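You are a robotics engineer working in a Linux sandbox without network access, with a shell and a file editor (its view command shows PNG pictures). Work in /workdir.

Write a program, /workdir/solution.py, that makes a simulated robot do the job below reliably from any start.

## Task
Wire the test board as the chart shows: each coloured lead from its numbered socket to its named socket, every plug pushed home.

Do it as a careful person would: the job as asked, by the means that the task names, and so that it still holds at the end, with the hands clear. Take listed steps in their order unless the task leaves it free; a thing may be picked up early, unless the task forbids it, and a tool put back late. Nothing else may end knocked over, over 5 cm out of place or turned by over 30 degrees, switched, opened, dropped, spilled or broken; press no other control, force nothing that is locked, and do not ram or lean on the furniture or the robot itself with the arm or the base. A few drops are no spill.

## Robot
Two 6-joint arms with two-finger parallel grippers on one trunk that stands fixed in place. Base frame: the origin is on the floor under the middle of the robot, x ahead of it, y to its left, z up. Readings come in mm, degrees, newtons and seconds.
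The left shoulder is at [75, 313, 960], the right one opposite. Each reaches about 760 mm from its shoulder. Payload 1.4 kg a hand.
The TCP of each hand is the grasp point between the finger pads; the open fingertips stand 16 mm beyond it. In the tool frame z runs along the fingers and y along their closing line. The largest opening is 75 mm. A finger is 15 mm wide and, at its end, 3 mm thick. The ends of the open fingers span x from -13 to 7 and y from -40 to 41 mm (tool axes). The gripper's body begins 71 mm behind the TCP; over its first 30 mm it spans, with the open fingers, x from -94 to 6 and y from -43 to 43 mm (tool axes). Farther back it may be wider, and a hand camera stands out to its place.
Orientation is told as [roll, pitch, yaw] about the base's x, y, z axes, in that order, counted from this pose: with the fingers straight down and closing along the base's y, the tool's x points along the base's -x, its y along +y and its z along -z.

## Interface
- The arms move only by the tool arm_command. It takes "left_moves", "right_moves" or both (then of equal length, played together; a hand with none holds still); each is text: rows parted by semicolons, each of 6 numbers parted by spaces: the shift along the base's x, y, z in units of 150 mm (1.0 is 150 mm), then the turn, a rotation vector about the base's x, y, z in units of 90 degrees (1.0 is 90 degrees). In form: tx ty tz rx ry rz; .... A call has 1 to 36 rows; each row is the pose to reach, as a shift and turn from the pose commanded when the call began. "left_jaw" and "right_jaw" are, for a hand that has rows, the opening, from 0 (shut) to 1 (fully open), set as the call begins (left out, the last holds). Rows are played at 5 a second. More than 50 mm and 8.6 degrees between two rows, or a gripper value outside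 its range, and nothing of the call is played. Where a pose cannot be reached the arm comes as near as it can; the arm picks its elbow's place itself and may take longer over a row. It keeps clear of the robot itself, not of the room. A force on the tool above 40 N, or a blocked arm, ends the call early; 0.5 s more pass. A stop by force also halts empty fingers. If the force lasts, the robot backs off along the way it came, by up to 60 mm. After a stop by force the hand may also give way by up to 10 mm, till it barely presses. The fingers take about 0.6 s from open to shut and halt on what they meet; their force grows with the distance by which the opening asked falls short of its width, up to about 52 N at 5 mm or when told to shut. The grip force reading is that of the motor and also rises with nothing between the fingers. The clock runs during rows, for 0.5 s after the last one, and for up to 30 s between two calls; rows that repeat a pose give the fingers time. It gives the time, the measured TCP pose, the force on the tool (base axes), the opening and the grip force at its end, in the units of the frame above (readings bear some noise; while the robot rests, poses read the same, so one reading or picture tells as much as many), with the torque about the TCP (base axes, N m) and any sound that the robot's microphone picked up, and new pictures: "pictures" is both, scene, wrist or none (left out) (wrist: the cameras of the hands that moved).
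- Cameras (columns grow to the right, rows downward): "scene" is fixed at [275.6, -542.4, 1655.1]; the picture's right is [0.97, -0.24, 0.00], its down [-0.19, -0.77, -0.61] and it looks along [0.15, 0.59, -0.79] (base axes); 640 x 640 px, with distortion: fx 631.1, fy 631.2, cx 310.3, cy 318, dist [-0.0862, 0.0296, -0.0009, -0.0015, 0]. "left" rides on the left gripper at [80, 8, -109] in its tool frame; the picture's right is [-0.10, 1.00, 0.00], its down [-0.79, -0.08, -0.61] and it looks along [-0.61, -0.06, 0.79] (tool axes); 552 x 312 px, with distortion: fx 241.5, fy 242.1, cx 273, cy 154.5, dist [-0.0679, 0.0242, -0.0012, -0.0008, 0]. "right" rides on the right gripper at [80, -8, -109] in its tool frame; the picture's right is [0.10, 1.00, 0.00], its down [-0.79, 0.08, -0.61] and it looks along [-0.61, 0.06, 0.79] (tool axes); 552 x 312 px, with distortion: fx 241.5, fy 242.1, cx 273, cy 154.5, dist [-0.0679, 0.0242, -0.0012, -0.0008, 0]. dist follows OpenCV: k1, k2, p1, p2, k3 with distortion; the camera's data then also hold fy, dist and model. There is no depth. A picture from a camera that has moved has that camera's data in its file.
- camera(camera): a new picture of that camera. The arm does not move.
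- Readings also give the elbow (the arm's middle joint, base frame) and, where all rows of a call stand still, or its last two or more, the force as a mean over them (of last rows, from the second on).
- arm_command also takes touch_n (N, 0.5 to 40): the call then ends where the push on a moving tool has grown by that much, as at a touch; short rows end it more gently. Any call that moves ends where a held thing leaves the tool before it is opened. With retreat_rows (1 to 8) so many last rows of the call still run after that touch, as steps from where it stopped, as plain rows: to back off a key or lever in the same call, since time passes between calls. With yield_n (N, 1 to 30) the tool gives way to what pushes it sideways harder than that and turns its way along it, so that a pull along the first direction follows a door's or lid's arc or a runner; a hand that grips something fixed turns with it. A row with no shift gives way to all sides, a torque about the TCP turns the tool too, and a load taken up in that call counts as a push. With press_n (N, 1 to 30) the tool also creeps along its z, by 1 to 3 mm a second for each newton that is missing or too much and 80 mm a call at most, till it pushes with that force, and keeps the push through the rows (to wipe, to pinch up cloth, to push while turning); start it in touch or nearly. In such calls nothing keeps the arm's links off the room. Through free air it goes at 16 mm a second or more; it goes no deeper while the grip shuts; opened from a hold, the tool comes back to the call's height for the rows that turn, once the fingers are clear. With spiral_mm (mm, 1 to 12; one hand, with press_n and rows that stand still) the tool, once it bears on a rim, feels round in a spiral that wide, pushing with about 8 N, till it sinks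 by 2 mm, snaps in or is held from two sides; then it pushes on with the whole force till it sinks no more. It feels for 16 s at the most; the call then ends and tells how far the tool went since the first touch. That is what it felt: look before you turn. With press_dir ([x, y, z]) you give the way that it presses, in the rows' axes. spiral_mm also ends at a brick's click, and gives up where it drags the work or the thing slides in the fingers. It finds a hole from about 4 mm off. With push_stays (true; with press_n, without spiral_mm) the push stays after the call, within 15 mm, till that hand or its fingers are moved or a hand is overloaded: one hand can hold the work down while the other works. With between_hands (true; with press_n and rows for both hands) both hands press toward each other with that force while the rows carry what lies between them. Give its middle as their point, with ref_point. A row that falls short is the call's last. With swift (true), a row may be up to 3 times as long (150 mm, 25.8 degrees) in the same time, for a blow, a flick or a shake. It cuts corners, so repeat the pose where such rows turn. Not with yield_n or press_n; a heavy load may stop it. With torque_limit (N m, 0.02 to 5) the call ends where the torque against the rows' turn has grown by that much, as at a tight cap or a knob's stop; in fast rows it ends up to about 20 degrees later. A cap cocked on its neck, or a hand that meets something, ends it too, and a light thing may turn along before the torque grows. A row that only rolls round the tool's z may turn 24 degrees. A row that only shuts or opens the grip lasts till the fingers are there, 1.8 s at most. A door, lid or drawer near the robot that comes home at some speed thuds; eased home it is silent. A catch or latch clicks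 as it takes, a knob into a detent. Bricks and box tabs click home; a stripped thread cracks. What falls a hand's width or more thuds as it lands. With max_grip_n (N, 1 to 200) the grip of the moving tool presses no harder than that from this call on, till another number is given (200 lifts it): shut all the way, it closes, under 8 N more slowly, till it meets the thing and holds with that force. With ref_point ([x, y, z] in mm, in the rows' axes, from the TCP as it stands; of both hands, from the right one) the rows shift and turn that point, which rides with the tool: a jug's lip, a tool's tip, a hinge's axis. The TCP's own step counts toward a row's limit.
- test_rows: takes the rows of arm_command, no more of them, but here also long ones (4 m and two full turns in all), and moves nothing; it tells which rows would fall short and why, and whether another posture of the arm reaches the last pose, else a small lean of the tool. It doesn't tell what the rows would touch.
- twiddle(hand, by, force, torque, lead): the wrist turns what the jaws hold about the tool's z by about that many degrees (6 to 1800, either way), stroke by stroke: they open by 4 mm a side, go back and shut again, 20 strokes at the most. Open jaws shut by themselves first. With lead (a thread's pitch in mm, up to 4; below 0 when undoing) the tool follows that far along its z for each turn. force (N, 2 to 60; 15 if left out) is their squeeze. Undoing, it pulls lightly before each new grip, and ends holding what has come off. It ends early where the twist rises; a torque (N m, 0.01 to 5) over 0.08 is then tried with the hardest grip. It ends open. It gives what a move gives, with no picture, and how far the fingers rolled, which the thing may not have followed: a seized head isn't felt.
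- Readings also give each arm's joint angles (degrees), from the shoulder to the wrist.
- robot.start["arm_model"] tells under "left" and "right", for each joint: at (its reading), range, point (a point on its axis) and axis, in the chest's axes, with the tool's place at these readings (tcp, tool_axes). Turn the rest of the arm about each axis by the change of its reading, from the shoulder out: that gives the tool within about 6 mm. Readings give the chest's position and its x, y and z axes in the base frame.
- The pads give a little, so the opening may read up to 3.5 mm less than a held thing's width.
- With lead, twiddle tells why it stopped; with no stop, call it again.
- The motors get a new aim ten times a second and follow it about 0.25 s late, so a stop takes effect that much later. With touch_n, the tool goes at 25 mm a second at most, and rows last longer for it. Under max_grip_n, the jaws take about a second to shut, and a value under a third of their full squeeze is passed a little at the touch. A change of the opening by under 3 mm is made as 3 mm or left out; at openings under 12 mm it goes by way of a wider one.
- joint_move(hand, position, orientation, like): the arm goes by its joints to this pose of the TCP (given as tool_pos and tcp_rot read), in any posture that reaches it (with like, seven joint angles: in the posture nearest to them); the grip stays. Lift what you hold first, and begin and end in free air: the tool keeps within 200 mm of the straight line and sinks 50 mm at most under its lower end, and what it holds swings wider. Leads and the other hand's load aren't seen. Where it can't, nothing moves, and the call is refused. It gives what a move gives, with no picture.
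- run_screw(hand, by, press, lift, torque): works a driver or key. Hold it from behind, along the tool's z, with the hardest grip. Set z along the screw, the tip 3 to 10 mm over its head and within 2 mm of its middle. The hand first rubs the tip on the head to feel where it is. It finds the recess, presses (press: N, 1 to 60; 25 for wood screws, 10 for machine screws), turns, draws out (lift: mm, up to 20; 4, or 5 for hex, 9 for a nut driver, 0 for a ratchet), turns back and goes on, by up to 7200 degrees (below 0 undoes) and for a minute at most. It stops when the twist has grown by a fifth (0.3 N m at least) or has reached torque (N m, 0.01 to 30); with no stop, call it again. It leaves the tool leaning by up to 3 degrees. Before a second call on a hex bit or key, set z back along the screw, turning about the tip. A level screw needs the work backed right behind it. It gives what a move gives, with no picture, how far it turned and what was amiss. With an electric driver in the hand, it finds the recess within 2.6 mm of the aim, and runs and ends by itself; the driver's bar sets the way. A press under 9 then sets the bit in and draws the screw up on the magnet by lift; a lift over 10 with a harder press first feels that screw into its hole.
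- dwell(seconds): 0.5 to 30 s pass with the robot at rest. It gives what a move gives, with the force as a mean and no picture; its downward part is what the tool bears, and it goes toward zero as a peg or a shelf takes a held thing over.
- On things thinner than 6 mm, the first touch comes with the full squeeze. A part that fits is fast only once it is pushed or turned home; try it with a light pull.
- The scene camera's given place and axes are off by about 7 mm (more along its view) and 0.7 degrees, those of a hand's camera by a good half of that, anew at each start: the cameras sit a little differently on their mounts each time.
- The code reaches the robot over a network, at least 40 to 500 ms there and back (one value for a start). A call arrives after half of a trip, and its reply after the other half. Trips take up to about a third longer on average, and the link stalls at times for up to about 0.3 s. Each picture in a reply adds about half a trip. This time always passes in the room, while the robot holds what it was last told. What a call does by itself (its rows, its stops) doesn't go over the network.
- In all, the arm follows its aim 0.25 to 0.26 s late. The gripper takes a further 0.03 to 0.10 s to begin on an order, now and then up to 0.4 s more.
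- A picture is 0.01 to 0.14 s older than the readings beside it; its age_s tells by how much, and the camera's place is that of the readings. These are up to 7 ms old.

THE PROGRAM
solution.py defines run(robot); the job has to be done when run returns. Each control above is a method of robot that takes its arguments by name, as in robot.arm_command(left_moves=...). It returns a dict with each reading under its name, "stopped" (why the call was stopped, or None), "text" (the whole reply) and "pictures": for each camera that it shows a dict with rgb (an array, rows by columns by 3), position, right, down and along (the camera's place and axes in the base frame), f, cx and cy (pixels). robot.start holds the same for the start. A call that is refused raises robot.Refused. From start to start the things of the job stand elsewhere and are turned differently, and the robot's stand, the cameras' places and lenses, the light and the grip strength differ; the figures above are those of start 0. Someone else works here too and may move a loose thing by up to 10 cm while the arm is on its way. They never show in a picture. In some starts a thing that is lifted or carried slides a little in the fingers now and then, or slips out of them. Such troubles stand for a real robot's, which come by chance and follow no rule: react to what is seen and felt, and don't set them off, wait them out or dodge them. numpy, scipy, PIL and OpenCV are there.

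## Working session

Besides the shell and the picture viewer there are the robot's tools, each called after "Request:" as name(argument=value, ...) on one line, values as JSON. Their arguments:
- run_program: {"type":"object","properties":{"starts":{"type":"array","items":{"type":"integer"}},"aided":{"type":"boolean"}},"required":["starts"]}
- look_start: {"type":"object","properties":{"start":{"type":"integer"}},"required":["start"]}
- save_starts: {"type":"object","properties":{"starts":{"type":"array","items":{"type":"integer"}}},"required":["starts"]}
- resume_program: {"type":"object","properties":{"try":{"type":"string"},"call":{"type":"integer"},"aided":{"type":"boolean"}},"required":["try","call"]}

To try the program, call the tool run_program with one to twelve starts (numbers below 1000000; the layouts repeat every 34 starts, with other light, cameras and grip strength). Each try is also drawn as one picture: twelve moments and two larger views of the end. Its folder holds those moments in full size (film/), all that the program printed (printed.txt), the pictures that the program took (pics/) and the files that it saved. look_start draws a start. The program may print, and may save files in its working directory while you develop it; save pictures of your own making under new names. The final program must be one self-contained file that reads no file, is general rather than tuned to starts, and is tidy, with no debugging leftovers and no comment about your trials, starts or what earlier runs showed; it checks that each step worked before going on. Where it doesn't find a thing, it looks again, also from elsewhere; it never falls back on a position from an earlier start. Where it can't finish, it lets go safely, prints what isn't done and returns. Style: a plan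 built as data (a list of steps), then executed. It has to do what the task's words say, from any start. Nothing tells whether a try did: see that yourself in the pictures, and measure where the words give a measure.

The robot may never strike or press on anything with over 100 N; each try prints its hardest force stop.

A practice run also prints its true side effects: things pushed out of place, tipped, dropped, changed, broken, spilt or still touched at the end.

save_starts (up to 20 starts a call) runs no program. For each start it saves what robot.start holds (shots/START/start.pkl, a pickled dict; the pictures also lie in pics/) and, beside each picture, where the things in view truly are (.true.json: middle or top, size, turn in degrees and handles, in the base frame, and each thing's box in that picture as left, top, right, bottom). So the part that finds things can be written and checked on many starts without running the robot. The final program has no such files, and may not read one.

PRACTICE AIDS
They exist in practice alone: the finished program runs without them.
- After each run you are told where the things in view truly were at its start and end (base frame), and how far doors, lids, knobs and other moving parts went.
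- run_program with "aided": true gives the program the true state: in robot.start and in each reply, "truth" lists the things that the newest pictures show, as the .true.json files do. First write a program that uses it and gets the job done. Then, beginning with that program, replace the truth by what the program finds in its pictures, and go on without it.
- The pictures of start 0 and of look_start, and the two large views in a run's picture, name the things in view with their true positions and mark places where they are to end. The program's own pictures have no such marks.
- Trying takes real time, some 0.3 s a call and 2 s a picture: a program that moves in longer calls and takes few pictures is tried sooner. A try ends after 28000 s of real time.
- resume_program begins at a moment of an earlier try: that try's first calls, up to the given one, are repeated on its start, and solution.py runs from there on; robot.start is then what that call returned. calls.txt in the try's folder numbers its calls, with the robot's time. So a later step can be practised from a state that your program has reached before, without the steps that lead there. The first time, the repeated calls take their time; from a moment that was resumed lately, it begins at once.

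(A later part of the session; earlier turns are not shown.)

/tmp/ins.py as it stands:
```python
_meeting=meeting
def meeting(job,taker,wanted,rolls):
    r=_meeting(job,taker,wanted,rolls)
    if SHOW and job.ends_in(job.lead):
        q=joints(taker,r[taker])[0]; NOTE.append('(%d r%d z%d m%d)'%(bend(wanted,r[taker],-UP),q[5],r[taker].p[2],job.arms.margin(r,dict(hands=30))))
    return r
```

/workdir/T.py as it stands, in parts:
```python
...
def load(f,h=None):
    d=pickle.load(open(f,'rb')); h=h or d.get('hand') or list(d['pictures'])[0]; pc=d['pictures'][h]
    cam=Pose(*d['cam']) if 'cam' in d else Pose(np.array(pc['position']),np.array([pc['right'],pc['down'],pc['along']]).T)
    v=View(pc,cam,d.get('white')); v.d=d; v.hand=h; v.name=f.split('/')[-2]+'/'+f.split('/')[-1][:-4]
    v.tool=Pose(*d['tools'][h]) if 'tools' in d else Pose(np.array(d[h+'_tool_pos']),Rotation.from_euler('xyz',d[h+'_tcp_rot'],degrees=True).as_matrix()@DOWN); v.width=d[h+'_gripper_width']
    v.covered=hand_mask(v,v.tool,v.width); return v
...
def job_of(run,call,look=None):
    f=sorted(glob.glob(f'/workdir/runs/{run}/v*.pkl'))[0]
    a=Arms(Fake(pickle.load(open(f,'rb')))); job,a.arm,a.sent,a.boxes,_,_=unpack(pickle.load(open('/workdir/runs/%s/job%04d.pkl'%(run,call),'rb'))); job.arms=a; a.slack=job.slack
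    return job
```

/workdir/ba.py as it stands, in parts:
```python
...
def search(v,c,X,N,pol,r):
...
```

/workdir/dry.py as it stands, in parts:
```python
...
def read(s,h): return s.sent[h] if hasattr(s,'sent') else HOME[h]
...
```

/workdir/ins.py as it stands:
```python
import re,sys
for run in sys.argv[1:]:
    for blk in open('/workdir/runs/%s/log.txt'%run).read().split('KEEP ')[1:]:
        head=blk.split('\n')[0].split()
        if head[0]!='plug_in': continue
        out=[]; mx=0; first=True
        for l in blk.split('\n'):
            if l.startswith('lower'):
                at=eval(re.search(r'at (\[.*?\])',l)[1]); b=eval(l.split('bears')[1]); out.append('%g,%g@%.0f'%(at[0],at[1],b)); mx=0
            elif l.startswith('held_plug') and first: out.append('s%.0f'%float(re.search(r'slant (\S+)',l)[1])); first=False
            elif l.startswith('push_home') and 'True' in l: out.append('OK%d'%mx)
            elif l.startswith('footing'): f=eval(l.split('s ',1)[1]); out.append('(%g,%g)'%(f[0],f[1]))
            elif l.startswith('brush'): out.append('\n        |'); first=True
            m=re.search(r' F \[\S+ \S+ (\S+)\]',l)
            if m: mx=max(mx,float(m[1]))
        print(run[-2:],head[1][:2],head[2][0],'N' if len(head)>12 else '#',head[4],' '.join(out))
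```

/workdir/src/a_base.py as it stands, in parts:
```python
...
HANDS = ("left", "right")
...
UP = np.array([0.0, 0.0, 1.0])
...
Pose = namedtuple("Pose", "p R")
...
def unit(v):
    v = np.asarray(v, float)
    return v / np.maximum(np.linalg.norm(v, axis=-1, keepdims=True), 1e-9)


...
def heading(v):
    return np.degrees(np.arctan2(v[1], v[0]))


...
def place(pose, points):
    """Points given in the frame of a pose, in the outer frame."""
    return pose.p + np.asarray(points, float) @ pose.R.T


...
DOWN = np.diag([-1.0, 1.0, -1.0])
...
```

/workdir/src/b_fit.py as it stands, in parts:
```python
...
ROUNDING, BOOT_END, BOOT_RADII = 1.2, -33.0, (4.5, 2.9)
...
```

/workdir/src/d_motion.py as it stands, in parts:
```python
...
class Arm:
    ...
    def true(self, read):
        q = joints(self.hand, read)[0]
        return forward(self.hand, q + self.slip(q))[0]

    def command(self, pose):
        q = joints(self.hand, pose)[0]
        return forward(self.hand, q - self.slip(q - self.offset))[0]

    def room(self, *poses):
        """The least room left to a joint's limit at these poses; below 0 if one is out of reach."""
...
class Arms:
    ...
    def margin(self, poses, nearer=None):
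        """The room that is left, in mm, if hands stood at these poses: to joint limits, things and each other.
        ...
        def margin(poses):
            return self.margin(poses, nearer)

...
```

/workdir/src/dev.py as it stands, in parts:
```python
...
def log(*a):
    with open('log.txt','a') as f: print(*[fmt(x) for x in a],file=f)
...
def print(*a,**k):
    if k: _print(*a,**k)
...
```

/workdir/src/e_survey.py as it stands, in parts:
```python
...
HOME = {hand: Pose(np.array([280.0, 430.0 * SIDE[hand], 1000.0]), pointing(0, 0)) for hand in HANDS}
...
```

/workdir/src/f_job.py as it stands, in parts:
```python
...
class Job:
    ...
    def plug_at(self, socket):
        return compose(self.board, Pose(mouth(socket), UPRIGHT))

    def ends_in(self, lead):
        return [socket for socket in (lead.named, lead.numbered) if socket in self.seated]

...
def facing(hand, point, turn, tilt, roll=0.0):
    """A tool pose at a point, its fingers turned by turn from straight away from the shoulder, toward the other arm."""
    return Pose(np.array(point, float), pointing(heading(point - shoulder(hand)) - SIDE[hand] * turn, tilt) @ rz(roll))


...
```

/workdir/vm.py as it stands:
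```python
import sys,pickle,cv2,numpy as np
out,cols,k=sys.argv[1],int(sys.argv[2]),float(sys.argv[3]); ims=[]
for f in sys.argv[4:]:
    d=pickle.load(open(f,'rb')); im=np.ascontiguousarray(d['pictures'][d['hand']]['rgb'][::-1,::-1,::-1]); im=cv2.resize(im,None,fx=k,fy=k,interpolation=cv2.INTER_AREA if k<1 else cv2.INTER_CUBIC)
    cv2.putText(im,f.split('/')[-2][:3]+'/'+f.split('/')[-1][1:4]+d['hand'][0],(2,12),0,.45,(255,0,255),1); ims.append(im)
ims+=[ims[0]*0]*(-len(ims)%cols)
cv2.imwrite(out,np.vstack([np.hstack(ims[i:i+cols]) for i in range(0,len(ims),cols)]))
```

View /workdir/v/m1.png

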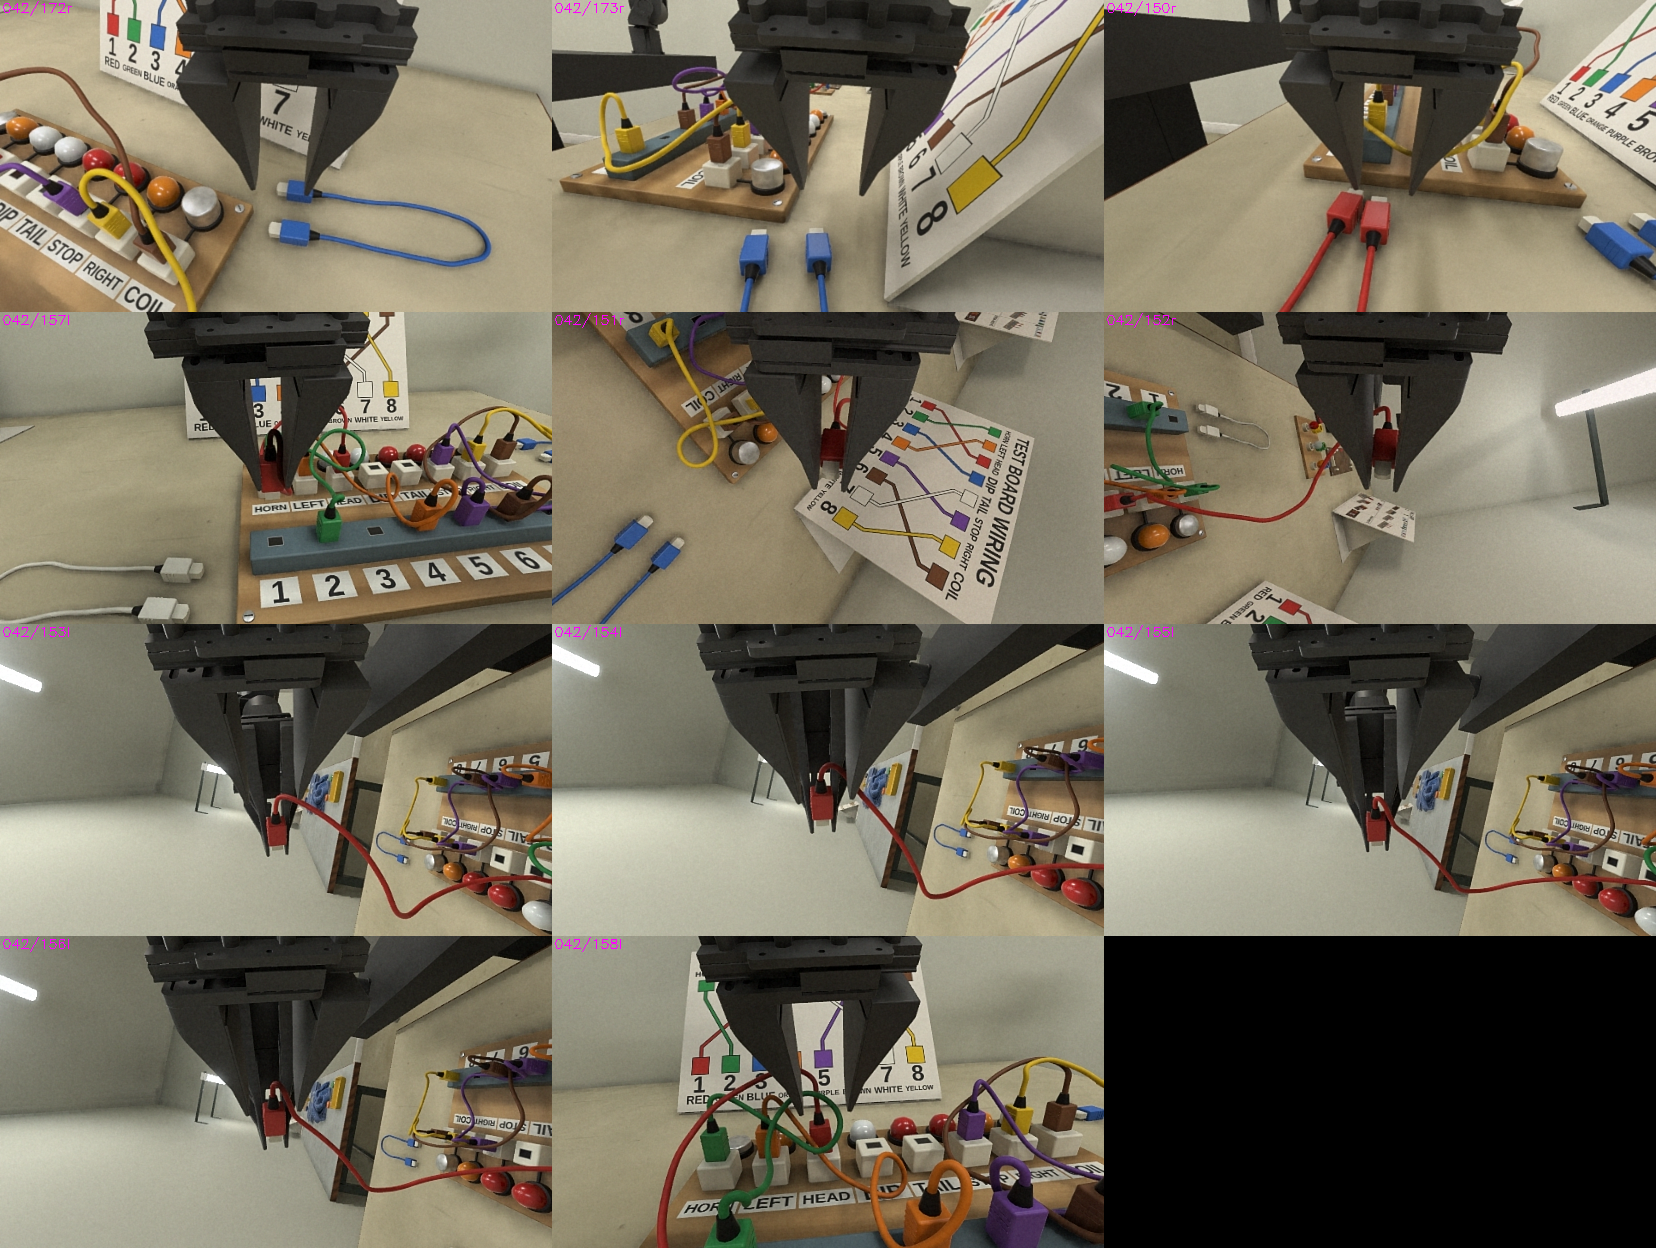

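```bash
cd /workdir && ./K 042_start19 1175 70 . 150 | sed 's/\[stops.*//' ; python3 vm.py v/m1.png 3 1 $(./K 042_start19 1175 99 look | awk '{printf "runs/042_start19/v%03d.pkl ",$3}') $(./K 042_start19 1209 99 look | awk '{printf "runs/042_start19/v%03d.pkl ",$3}' | cut -d' ' -f1-4)
```

```text
KEEP take_from_helper white right call 1175 real 01:46:59 {left: front}
look l 216
held_plug 36.13 [-11.8 -0.6 7.4] slant 75.86 lean 97.17 centre [498.5 250.4 937.9]
mv r [400.6 26.4 858.9] [-2.1 -32.3 -0.2] err [1.1 2.4 -1.5] F [1.1 0.2 -0.2] w 30.7  
mv r [279.7 -427.9 998.6] [-0 -0.1 -0.4] err [-0.3 2.1 -1.4] F [-3.9 1.2 -2.2] w 30.7  
meeting left [477.6 67.9 1050.8] [77.2 -9.8 -114.7] 42.9 right [469 29.5 1055] [-83.8 -14.9 169.3] 34.4 margin 37.85
mv l [481.1 68.4 1054.3] [76.4 -9.3 -114.8] err [3.5 0.5 3.4] F [-0.5 0.4 2.1] w 15.1  
mv l [480.9 68.2 1053.8] [76.4 -9.3 -114.9] err [3.3 0.3 2.9] F [-0.56 0.47 1.21] w 15.1  
mv r [457.6 -38.2 1060.2] [-83.6 -15.3 168.8] err [-0.4 1 -2.1] F [-2.12 -1.05 0.26] w 30.7  
look l 217
held_plug 46.38 [-11.6 -0.5 7.6] slant 73.97 lean 78 centre [475.1 46 1055.8]
look r 218
plug_near 82.62 d [2.1 -5.5 0.5] turn 0.88 [476.9 40.2 1056.4] wide 6 lean 78
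mv r [466.9 1.4 1057.2] [-84.1 -16.1 166.8] err [-1.8 1 -2.8] F [-2.8 -2.79 -0.06] w 30.7  
look r 219
plug_near 82.85 d [-0.2 0.2 0.3] turn 0.78 [476.8 40.3 1056.8] wide 7 lean 78
mv r [474.9 25.6 1060.8] [-84.3 -15.9 167.6] err [-0.7 1.7 -0.2] F [-4.81 -3.23 -0.67] w 30.8  
mv r [474.1 24.5 1058.1] [-84.3 -15.9 167.8] err [-0.5 1.1 -0.6] F [0.82 0.24 1.56] w 30.7  
mv r [474.2 24.9 1058.1] [-84.5 -15.4 167.7] err [-0.4 1.6 -0.5] F [0.05 -0.5 -0.48] w 16.9  
mv r [474.4 24.5 1058.6] [-84.4 -15.6 167.9] err [-0.2 1.2 -0] F [-2.35 -1.2 -0.8] w 29.9  
mv r [463.4 -33.6 1062.7] [-84.5 -15.5 167.6] err [-0.3 1.8 -1.1] F [-0.7 0.9 -2.6] w 29.9  
look r 220
plug_near 78.74 d [4.2 -7.4 1.2] turn 0.68 [479.8 38.5 1057.8] wide 7 lean 78
mv r [468.9 -0.3 1061.4] [-84.6 -15.3 167.6] err [-1.8 2 -0.5] F [-3.34 -1.67 -0.27] w 29.9  
look r 221
plug_near 78.75 d [-1.3 0.9 -0.6] turn 0.99 [478.6 39.3 1057.1] wide 6 lean 78
mv r [474.4 21.6 1058.5] [-84.7 -15.4 168.1] err [-2 0.8 -0.8] F [-4.04 -2.74 -0.06] w 29.9  
mv r [475.6 23.5 1059.4] [-85.2 -15.3 168.3] err [-1.1 1.7 -0.1] F [-2.33 -1.82 1.28] w 29.9  
mv r [475.4 23.2 1059] [-85.2 -15.3 168.3] err [-0.4 2.1 0.1] F [-0.08 -0.5 1.98] w 29.9  
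mv r [475.2 22.9 1058] [-85.1 -15.4 168.2] err [-0.6 1.8 -0.9] F [-0.22 -0.45 -0.06] w 16.9  
mv r [475.5 22.6 1057.3] [-84.9 -15.6 168.1] err [-0.3 1.4 -1.6] F [-0.11 -0.71 -0.19] w 29.9  
mv r [464.4 -35.2 1063.6] [-85.1 -15.8 167.9] err [-0.5 2.5 -0.2] F [4 2.5 -1.3] w 29.9  
look r 222
plug_near 85.73 d [3.7 -6.8 0.7] turn 1.25 [479.5 38.9 1058.1] wide 6 lean 78
mv r [467.5 -0.5 1060.7] [-84.4 -15.4 167] err [-1.4 2.4 -1.7] F [-3.85 -1.75 -0.26] w 29.9  
look r 223
plug_near 83.76 d [-0.1 0.6 -0.5] turn 0.4 [479.4 39.5 1057.6] wide 7 lean 78
mv r [473.8 21.9 1061.6] [-84.5 -14.9 166.9] err [-1.6 2.2 0.3] F [-4.3 -2.99 -0.42] w 29.9  
mv r [474.4 21.5 1059.8] [-84.4 -14.9 166.5] err [-1.2 1.7 0.2] F [0.36 -0.77 1.62] w 29.9  
mv r [474.7 21.2 1058.3] [-84.5 -15.1 166.5] err [-0.9 1.4 -1.3] F [0.26 -0.24 1.46] w 16.8  
mv r [474.2 21.9 1058.1] [-84.3 -15.3 166.5] err [-1.4 2.1 -1.5] F [-1.38 -1.64 -0.55] w 29.8  
mv r [461.9 -35.1 1064.9] [-84.5 -15.1 166.1] err [-1.2 3.5 -0.1] F [4.3 0.9 -0.8] w 29.8  
STEPFAIL take_from_helper white thecould not be handed over [take_from_helper hand_over]
mv r [461.5 -35.2 1064.7] [-84.5 -15.3 166.4] err [-1.6 3.4 -0.2] F [-0.28 0.37 -0.48] w 33.8  
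mv r [279.9 -428 1000] [0.3 -0.4 0.1] err [-0.1 2 -0] F [-1.4 0.68 -1.04] w 33.8  
```

View /workdir/v/m1.png

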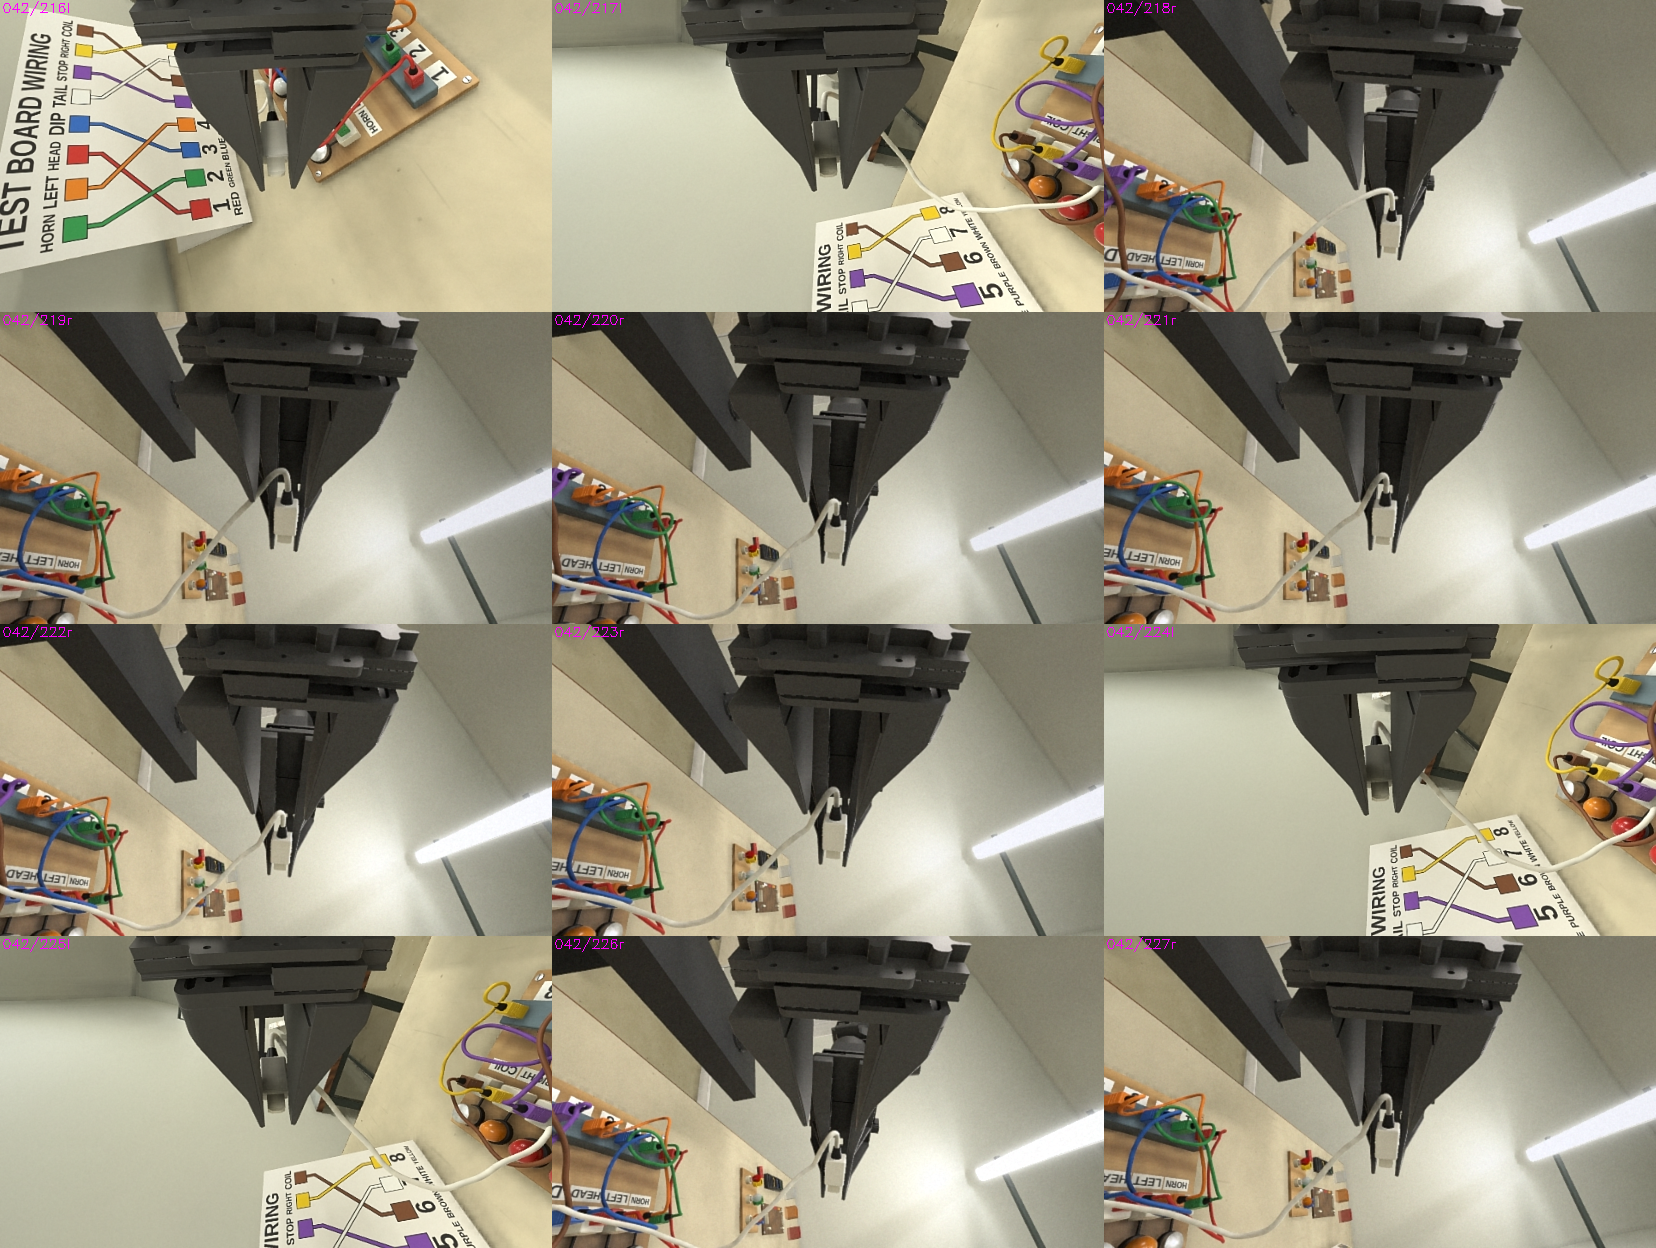

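```bash
cd /workdir && cat > t2.py <<'E'
from T import *
import re
for run in sorted(glob.glob('runs/04[012]_*')):
    L=open(run+'/log.txt').read().split('KEEP ')
    out=[]
    for blk in L[1:]:
        hd=blk.split('\n')[0].split()
        if hd[0]!='take_from_helper': continue
        m=re.search(r'meeting \S+ left (\[.*?\]) (\[.*?\]) \S+ right (\[.*?\]) (\[.*?\])',blk)
        if not m: continue
        job=job_of(run[5:],int(hd[4])); h=hd[2]
        P={'left':(eval(m[1]),eval(m[2])),'right':(eval(m[3]),eval(m[4]))}
        p,R=np.array(P[h][0]),Rotation.from_euler('xyz',P[h][1],degrees=True).as_matrix()@DOWN
        lead=[l for l in job.leads if l.colour==hd[1]][0]; a=job.ends_in(lead)
        way=unit(place(job.plug_at(a[0]),BOOT_END*UP)-p) if a else -UP
        ws=[float(x) for x in re.findall(r'mv %s .* w (\S+)'%h[0],blk[m.end():])]
        ws=[w for w in ws if w<24]; 
        w=way@R
        out.append('%s%s(%2d %2d %2d)%s'%(hd[1][:2],'T' if a else 'f',*(w*10).round(),ws[0] if ws else None))
    print(run[5:],' '.join(out))
E
python3 t2.py; grep -h held_plug runs/042*/log.txt | awk '{printf "%d ",$3}' | tr ' ' '\n' | sort -n | uniq -c | awk '{printf "%s:%s ",$2,$1}'
```

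```text
040_start30 
041_start1 grf( 0 -10 -1)None grf( 0 -10 -1)15.1 grT( 6 -4 -7)14.9
041_start14 grf( 0 -10 -1)15.1 grT( 9 -2 -4)15.1 yef(-2 -9 -3)15.3 yeT(10  0  3)15.3 ref(-2 -9 -3)15.1 reT( 7 -5 -5)15.5 brf( 0 -9 -5)15.3 brT( 9 -1  5)15.3 orf( 2 -9 -3)15.5 orT( 7 -5 -5)15.0 whf( 0 -10 -1)15.3 whT( 9 -3  1)15.3 blf(-2 -9 -3)15.3 blT( 9 -2 -3)15.5 puf( 0 -10 -1)15.3 puT( 8 -6 -2)15.3
041_start30 grf( 0 -10  1)14.8 grT(-1  8 -5)15.2 yef( 0 10 -1)15.2 yeT( 1  9  4)15.2 ref(-2 -9 -3)14.8 reT( 0 10 -3)15.2 brf(-2 -9 -3)15.2 brT( 4 -8  4)15.2 orf( 3 -10 -1)15.2 orT( 6 -4 -6)14.8 whf( 0 -10  1)15.2 whT( 4 -8 -3)14.8 blf(-2 -9 -3)14.8 blT( 4 -8 -5)14.8 puf( 0 -10  1)15.2 puT( 3 10  0)15.6
041_start4 grf( 0 -10  1)15.2 grT( 7 -3 -7)15.2 yef( 0 -10  1)15.1 yeT( 6 -7 -2)15.1 ref(-2 -9 -3)15.1 reT( 9 -2 -5)15.2 brf(-2 -9 -3)15.0 brT( 6 -8  1)15.1 orf( 3 -10 -1)15.3 orf(-2 -9 -3)15.2 orf(-2 -9 -3)15.2 orT( 6 -4 -7)15.2 whf( 3 -10 -1)15.2
042_start1 orf( 0 -10 -1)15.4 orT( 3 -10  1)15.1 grf( 0 -10 -1)15.4 grT( 3 -10  1)15.1 puf( 0 -10 -1)15.4 puT( 5 -9 -1)15.4
042_start19 orf( 0 -10 -1)15.1 orT( 3 -10  1)15.0 grf( 0 -10 -1)15.3 grT( 0 -10  1)15.0 puf( 2 -9 -3)15.3 puT( 5 -9 -1)15.0 brf( 0 10 -1)15.3 brT( 9 -5 -1)15.0 yef( 0 10 -1)15.2 yeT( 7  7  1)15.3 ref(-2 -9 -3)15.0 reT( 0 -10  1)15.0 blf(-2 -9 -3)15.0 blT( 0 -10  1)15.0 whf(-2  9 -3)15.0 whT( 3 10  1)16.9 whT( 3 10  1)16.6
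042_start4 orf( 0 -10  1)15.0 orT( 5 -9  1)15.2 grf( 0 -10  1)15.1 grT( 3 -10  1)15.2 puf( 0 -10  1)15.2 puT( 9  5 -1)15.3 brf(-2 -9 -3)15.0 brT( 3 -10  1)17.0 yef( 0 -10  1)15.3 yeT( 3 -10  1)15.2 ref(-2 -9 -3)15.0 reT( 3 -10  1)16.9
042_start6 orf( 0 -10 -1)15.2 orT( 4  9 -2)15.6 grf( 0 -10 -1)15.4 grT( 0 -10  1)15.0
23:3 24:8 25:3 26:3 27:5 28:7 29:8 30:4 31:4 32:5 33:4 34:6 35:9 36:6 37:9 38:9 39:8 40:9 41:6 42:9 43:3 44:2 45:5 46:1 47:4 48:4 49:6 50:4 51:3 53:1 54:3 55:2 57:2 62:1 64:3 
```

```bash
cd /workdir && ./K 042_start19 1209 26 . 130 | sed 's/\[stops.*//' | head -22; ./K 042_start6 332 30 'plan_pick|lying|FAIL' 150; python3 ins.py 042_start{1,4,6,19} 2>&1 | cut -c1-400
```

```text
mv r [475.4 24.6 1060.4] [-83.7 -14.7 165.5] err [-0.2 1.8 1] F [-3.74 -3.02 -0.14] w 29.8  
mv r [474.6 24.2 1057.2] [-83.3 -15.2 165.1] err [-0.1 1.7 -0.7] F [1.87 0.04 1.29] w 29.6  
mv r [474 24.4 1057.3] [-83.5 -15.4 165.1] err [-0.5 1.7 -1.8] F [2.94 1.27 0.39] w 29.6  
mv r [474.2 24.3 1057.7] [-83.6 -15.3 165] err [-0.2 1.6 -1.4] F [-0.39 -0.53 -0.85] w 16.6  
mv r [473.7 24.8 1057.2] [-83.5 -15.5 165] err [-0.7 2.1 -1.9] F [0.87 -0.37 -1.18] w 29.6  
mv r [461.7 -32.9 1066.2] [-83.8 -15.2 164.8] err [1 2.5 0.9] F [3.6 2.4 -1.3] w 29.6  
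look r 230
plug_near 76.39 d [4.1 -6 1.1] turn 2.55 [479.7 39.8 1057.5] wide 7 lean 78
mv r [467.3 0.1 1062.5] [-84 -15.3 165.7] err [-1.3 1.9 0.4] F [-3.38 -2.07 -0.52] w 29.6  
look r 231
plug_near 84.35 d [-1 0.5 -0.6] turn 1.24 [478.6 40.5 1057.1] wide 8 lean 77
mv r [473 23 1060.5] [-83.6 -15.1 164.6] err [-1 1.6 1.4] F [0.16 -0.82 -0.18] w 29.8  
mv r [473.3 23.6 1059.9] [-83.6 -15.1 164.6] err [-0.5 2 1.7] F [0.04 -0.86 1.21] w 29.8  
mv r [472.8 23.4 1059.2] [-83.5 -15.3 164.5] err [-0.9 1.8 1] F [0.05 -0.37 1.44] w 16.1  
mv l [483.8 69.8 1055.4] [77.6 -10 -118.9] err [4.9 0 4.9] F [-0.2 0.04 -0.66] w 30.2  
mv l [426 104.8 1071.4] [78 -10.2 -119.3] err [5.9 -0.1 6.5] F [3.4 -1.2 0.2] w 30.2  
STEPFAIL take_from_helper white thehas slipped in the right hand [take_from_helper hand_over check_grips]
mv l [281.9 430.1 1004.1] [0 -0.4 -0.5] err [1.9 0.1 4.1] F [-1.63 -0.28 -1.13] w 30.2  
mv r [283.7 -3 815.2] [19.9 -0.4 23] err [0.8 1.9 0.2] F [-3.32 -2.48 0.45] w 2.6  
mv r [283.5 -2.8 815.3] [19.9 -0.4 23] err [0.6 2.2 0.4] F [-0.8 -0.76 0.24] w 33.5  
mv r [290.8 -22.9 870.9] [19.7 0.2 22.6] err [-0.1 1 -0.4] F [-1.1 1 -2.4] w 33.5  
put_down right
lying_plugs purple [67 [732 238 745] -97 66 [774 233 745] -98]
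lying_plugs purple [76 [737 235 745] -98 72 [778 230 746] -97]
lying_plugs purple [48 [731 224 747] 50]
lying_plugs purple [69 [738 234 746] -99 49 [783 229 745] -86]
plan_pick left front NONE
plan_pick right rear NONE
plan_pick left rear NONE
STEPFAIL pick_up purple it is out of reach [pick_up bring_nearer]
t1 or l N 103 s32 -1.5,0@-6 OK14
t1 or l # 147 s34 -1.5,0@-6 OK14
t1 gr l N 232 s34 -1.5,0@-6 OK11
t1 gr l # 277 s33 -1.5,0@-0 (3,1.4) -4.8,-1.4@-6 OK13
t1 pu l N 373 s35 -1.5,0@-10 OK14
t1 pu l # 424 s35 -1.5,0@-4 (4.1,1.4) -5.8,-1.4@-5 OK14
t4 or l N 99 s34 -1.5,0@-3 OK13
t4 or l # 143 s19 -1.5,0@-2 OK14
t4 gr l N 222 s36 -1.5,0@-2 OK14
t4 gr l # 264 s22 -1.5,0@1 (4.6,0.4) -6.3,-0.4@-1 OK13
t4 pu l N 357 s35 -1.5,0@-2 (-1.7,2.8) -0.1,-2.8@-2 OK12
t4 pu l # 408 s21 -1.5,0@-6 OK11
t4 br l N 478 s36 -1.5,0@-2 (-0.2,1.9) -3.3,-1.9@-2 OK14
t4 br l # 543 s20 -1.5,0@1 (5.5,-1.6) -7.2,1.6@-1 (-3.6,3.3) -5.1,-0.9@-3 OK24
t4 ye l N 640 s32 -1.5,0@-3 OK15
t4 ye l # 683 s21 -1.5,0@-3 (3.2,2.5) -5,-2.5@-5 OK11
t4 re l N 759 s35 -1.5,0@-2 (3.5,1.3) -5.2,-1.3@-5 OK14
t4 re l # 822 s18
t4 re l # 830 
t6 or l N 102 s36 -1.5,0@-7 OK13
t6 or l # 148 s36 -1.5,0@-4 (-3.1,-0.2) 1.3,0.2@-9 OK11
t6 gr l N 243 s36 -1.5,0@-4 OK11
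t6 gr l # 286 s36 -1.5,0@-1 (4.4,0.8) -6.1,-0.8@-1 (-0.3,2.8) -7.8,-3.3@-3 OK14
19 or l N 103 s34 -1.5,0@-6 OK15
19 or l # 149 s35 -1.5,0@-8 OK11
19 gr l N 236 s33 -1.5,0@-4 OK13
19 gr l # 278 s32 -1.5,0@-2 OK19
19 pu l N 359 s35 -1.5,0@-7 (-0.5,1.5) 0.5,-1.5@-7 (3.3,-1.2) -3.8,-0.8@-10 OK18
19 pu l # 432 s32 -1.5,0@-0 (5.8,2.1) -7.6,-2.1@-6 OK13
19 br r N 530 s34 -1.5,0@-6 OK11
19 br r # 571 s38 -1.5,0@-3 (0.1,1.4) -3.6,-1.4@-8 OK13
19 ye r N 677 s34 -1.5,0@-2 OK14
19 ye r # 717 s28 -1.5,0@-6 OK15
19 re l N 808 s35 -1.5,0@-5 (3.4,0) -5.2,-0@-11 OK13
19 re l # 870 s31 -1.5,0@-5 (5.1,1.1) -6.9,-1.1@-6 OK14
19 bl l N 962 s35 -1.5,0@-9 (3.9,-1.2) -5.7,1.2@-11 OK13
19 bl l # 1026 s33 -1.5,0@-6 (10.3,2.9) -8.8,-2.9@-7 (5.7,1.6) -12.5,-3.6@-8 OK13
19 wh r N 1130 s36 -1.5,0@-6 (0.4,-0.2) -3.6,0.2@-10 OK14
```

```bash
cd /workdir && cat > t3.py <<'E'
from T import *
job=job_of('042_start6',332); a=job.arms
for h in HANDS: a.sent[h]=a.arm[h].command(HOME[h])
a.readings['left_gripper_width']=0
print(job.chart.p,heading(job.chart.R[:,0]),job.board.p)
for x,y in ((739,224),(760,224),(780,224),(800,300),(820,300)):
  best=[]
  for turn,tilt,roll in itertools.product(range(-20,21,10),range(30,85,5),range(-110,111,15)):
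    R=facing('left',np.array([x,y,750.]),turn,tilt,roll).R
    pose=Pose(np.array([x,y,752.])-R@[-1,0,14],R)
    best.append((round(a.margin({'left':pose},dict(table=8)),1),round(a.arm['left'].room(pose),1),turn,tilt,roll))
  print(x,y,sorted(best)[::-1][:6])
E
python3 t3.py; ls shots | head -50 | tr '\n' ' '; python3 - <<'E'
import json,glob
import numpy as np
r=[]
for s in range(34):
    for f in glob.glob(f'/workdir/shots/{s}/pics/*scene*.true.json'):
        d=json.load(open(f)); d=d if isinstance(d,list) else d.get('things',d)
        for c in ('purple','blue'):
            p=[t['centre'] if 'centre' in t else t.get('middle') for t in d if t['name']==c+' plug']
            if p: r.append((min(p)[0],min(p)[1],s,c))
print(sorted(r)[::-1][:14])
E
```

```text
[ 728.2 -114.4  742.1] 14.17328949076721 [476.4  16.7 755. ]
739 224 [(np.float64(16.5), np.float64(10.9), 10, 45, 10), (np.float64(16.2), np.float64(13.4), 20, 45, 25), (np.float64(16.1), np.float64(12.5), 0, 45, 10), (np.float64(16.0), np.float64(28.9), 10, 50, -20), (np.float64(16.0), np.float64(16.8), 20, 50, -20), (np.float64(15.7), np.float64(14.0), 20, 50, -35)]
760 224 [(np.float64(15.9), np.float64(12.4), 10, 50, 25), (np.float64(15.6), np.float64(20.8), 10, 50, 40), (np.float64(15.6), np.float64(18.0), 20, 50, 40), (np.float64(15.6), np.float64(16.0), 0, 50, 40), (np.float64(15.3), np.float64(13.3), -10, 40, -95), (np.float64(15.2), np.float64(32.8), 20, 55, 40)]
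780 224 [(np.float64(14.8), np.float64(21.3), 10, 55, 55), (np.float64(14.8), np.float64(19.7), 20, 55, 55), (np.float64(14.7), np.float64(17.4), -10, 50, -80), (np.float64(14.5), np.float64(17.5), 0, 50, -95), (np.float64(14.4), np.float64(32.7), 10, 60, 55), (np.float64(14.4), np.float64(31.5), 20, 60, 55)]
800 300 [(np.float64(14.1), np.float64(21.9), 10, 60, 70), (np.float64(14.1), np.float64(21.1), 20, 60, 70), (np.float64(14.0), np.float64(20.0), -10, 60, -65), (np.float64(14.0), np.float64(16.0), 10, 55, 100), (np.float64(14.0), np.float64(8.3), 20, 55, 100), (np.float64(13.9), np.float64(25.2), -10, 60, -80)]
820 300 [(np.float64(6.7), np.float64(13.3), 10, 70, 70), (np.float64(6.4), np.float64(11.9), -10, 70, -65), (np.float64(5.9), np.float64(11.1), 20, 70, 70), (np.float64(5.3), np.float64(11.5), -10, 65, -95), (np.float64(5.3), np.float64(9.7), -20, 65, -95), (np.float64(5.2), np.float64(15.6), -10, 70, -80)]
0 1 10 11 12 13 14 15 16 17 18 19 2 20 21 22 23 24 25 26 27 28 29 3 30 31 32 33 34 35 4 5 6 7 8 9 [(739.0, 224.0, 6, 'purple'), (692.0, 313.0, 27, 'purple'), (689.0, 289.0, 20, 'purple'), (675.0, 264.0, 22, 'purple'), (673.0, 270.0, 25, 'purple'), (666.0, -114.0, 12, 'blue'), (648.0, -133.0, 27, 'blue'), (642.0, 331.0, 0, 'purple'), (636.0, -185.0, 20, 'blue'), (634.0, 392.0, 12, 'purple'), (634.0, -273.0, 16, 'blue'), (632.0, 320.0, 13, 'purple'), (628.0, -139.0, 7, 'blue'), (627.0, 287.0, 10, 'purple')]
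```

```bash
cd /workdir && grep -H "STEPFAIL" runs/03[6-9]*/log.txt runs/04*/log.txt | grep -i slip | sed 's/runs.//; s/.log.txt//' | cut -c1-170; grep -h "mv " runs/0[34]*/log.txt | grep -oE "\['[^]]*\]|\[\"[^]]*\]" | sed -E 's/[0-9.]+/N/g' | cut -c1-110 | sort | uniq -c | sort -rn | head -20; cat dry.py | head -70
```

```text
039_start4:STEPFAIL plug_in blue the plug has slipped in the right hand ['plug_in', 'feel_for_opening', 'g', 'lower', 'move', 'check_grips']
042_start19:STEPFAIL take_from_helper white the plug has slipped in the right hand ['take_from_helper', 'hand_over', 'check_grips']
   6857 ['stops so far: N, the hardest at N N']
    336 ['stops so far: N']
    118 ['heard: snap']
     23 ['heard: snap', 'stops so far: N, the hardest at N N']
     13 ["left hand out of reach, approached as far as the arm can: row N (row N: the arm would meet the robot's body;
     11 ["right hand out of reach, approached as far as the arm can: row N (row N: the arm would meet the robot's body
     10 ['left hand out of reach, approached as far as the arm can: row N (row N: the arm would meet the other arm; sh
      6 ['heard: pop']
      4 ['heard: pop', 'stops so far: N, the hardest at N N']
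      2 ['heard: thud']
      2 ['heard: thud', 'stops so far: N, the hardest at N N']
      2 ["left hand out of reach, approached as far as the arm can: row N (row N: the arm can't take that pose from th
      1 ['heard: thud, thud', 'stops so far: N, the hardest at N N']
      1 ['heard: pop, thud']
      1 ['heard: pop, pop']
      1 ["right hand out of reach, approached as far as the arm can: row N (row N: the arm can't take that pose from t
# kinematic dry run of the mid-air and plugging steps on all boards
exec(open('T.py').read())
import traceback
B=np.load('boards.npy'); J0=job_of('028_start0',88)
G=globals()
def read(s,h): return s.sent[h] if hasattr(s,'sent') else HOME[h]
Arms.read=read
V=os.environ.get('V'); NOTE=[]
def play(s,paths,opening=None,**o):
    job=JOB[0]
    if not SP: CALLS[0]=0
    CALLS[0]+=1
    if len(job.holds)==2:
        for i in range(len(next(iter(paths.values())))): SP.append(dist(*[job.boot(h,paths[h][i] if h in paths else s.aim(h)) for h in HANDS]))
    for h,p in paths.items():
        if min(s.arm[h].room(x) for x in p)<0: raise Failed('row out of reach %s %s'%(h,joints(h,p[-1])[0]))
        s.sent[h]=s.arm[h].command(p[-1])
        if opening and h in opening: s.readings[h+'_gripper_width']=opening[h] or 15.2
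        if V and not opening: print('   ',sys._getframe(2).f_code.co_name,h[0],p[-1].p,rpy(p[-1].R),'q',joints(h,p[-1])[0].round())
    s.readings['text']='snap pop'; s.t+=len(p)/5+.8
    return True
Arms.play=play; Arms.look=lambda s,h:None; Arms.settle=lambda s,h,g,*a:s.move({h:g})
Job.watch=lambda s,h,**k:None; Job.board_in=lambda s,v:s.board
def take(job,hand,part,plug):
    hold=compose(inverse(job.arms.pose(hand)),plug); job.arms.grip(hand,0); job.grips[hand]=part; job.holds[hand]=hold
    if part=='front' and SHOW: NOTE.append('%s%d'%('x' if crosswise(hold) else '=',slant_of(hold)))
    return True
Job.take=take; SHOW=os.environ.get('SHOW')
G['plug_near']=lambda v,g,*a:Plug(g,50)
def still_plug(job,hand,middle,half):
    job.P=plug_at(middle+rng.normal(0,10,3),unit(-UP+rng.normal(0,.15,3)),rz(rng.uniform(0,180))[:,0]); return job,Plug(job.P,50)
hanging_plug=lambda v,*a:Plug(job.P,50)
plug_from=lambda v,p:job.P
def lower(job,hand,board,point,h):
    job.move({hand:tool_for(board,point-3*UP,job.holds[hand])}); return 0,job.arms.pose(hand)
gapes=lambda *a:False
_carry=carry
def carry(job,hand,poses):
    SP.clear(); _carry(job,hand,poses)
    if SHOW and len(job.holds)==2: NOTE.append('[sp%d-%d n%d B%s]'%(min(SP),max(SP),CALLS[0],(job.arms.aim(OTHER[hand]).p-job.arms.aim(hand).p).round().astype(int)))
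SP=[];CALLS=[0];JOB=[None]
_meeting=meeting
def meeting(job,taker,wanted,rolls):
    r=_meeting(job,taker,wanted,rolls)
    if SHOW and job.ends_in(job.lead):
        q=joints(taker,r[taker])[0]; NOTE.append('(%d r%d z%d m%d)'%(bend(wanted,r[taker],-UP),q[5],r[taker].p[2],job.arms.margin(r,dict(hands=30))))
    return r
rng=np.random.default_rng(int(os.environ.get('SEED',1)))
def setup(k):
    a=Arms(Fake({'left_gripper_width':30,'right_gripper_width':30,'left_contact_force':[0,0,0],'right_contact_force':[0,0,0]})); a.t=0
    for h in HANDS: a.arm[h].offset=rng.normal(0,1,6)*[.5,.5,.5,3,3,3]; a.sent[h]=a.arm[h].command(HOME[h])
    job=Job(a); job.set_board(Pose(np.r_[B[k][:2]+[-6,7],755],np.eye(3))); job.set_chart(Pose(place(job.board,[235,0,-15]),ry(30))); job.leads=J0.leads
    return job
def flipped(h,a): return compose(h,Pose(np.zeros(3),rz(a)))
if __name__=='__main__':
  for k in [int(a) for a in sys.argv[1:]]:
    out=[]; t0=time.process_time(); job=JOB[0]=setup(k); a=job.arms; plan=make_plan(job)
    for n in range(0,88,11)[:int(os.environ.get('N',8))]:
        steps=plan[n:n+11]; h=steps[0].hand; o=OTHER[h]; job.lead=steps[0].lead; job.grips={}; job.holds={}; NOTE.clear()
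        for x in HANDS: a.sent[x]=a.arm[x].command(HOME[x]); a.arm[x].hanging=np.zeros(3)
        rear=rng.random()<.5; g=h if rear else o; sl=rng.choice([-60,-65,-65,-75,-85,90,100,110]+[-50,120,136]*rear)
        job.grips[g]='rear' if rear else 'front'; job.holds[g]=flipped(hold_by(job.grips[g],sl,4.5),180*(sl>0)+90*(rng.random()<.1)); a.readings[g+'_gripper_width']=15
        a.sent[g]=a.arm[g].command(easy_on_cable(job,g,np.array([400,300*SIDE[g],1260.]),-UP)[0]); a.arm[g].hanging=-LEAD_LENGTH*UP
        name='%s%s%d/%d'%(job.lead.colour[:2],h[0].upper(),slant_of(steps[4].hold).round(),slant_of(steps[6].hold).round())
        try:
            for s in steps[2-rear:7]:
                if V: print(s.action.__name__)
                s.action(job,s)
            a.travel(HOME); out.append(name+''.join(NOTE))
        except Failed as e: out.append('\n  %s FAIL %s sl %s %s %s\n'%(name,e,sl,NOTE,[x.name for x in traceback.extract_tb(e.__traceback__)[1:]]))
```

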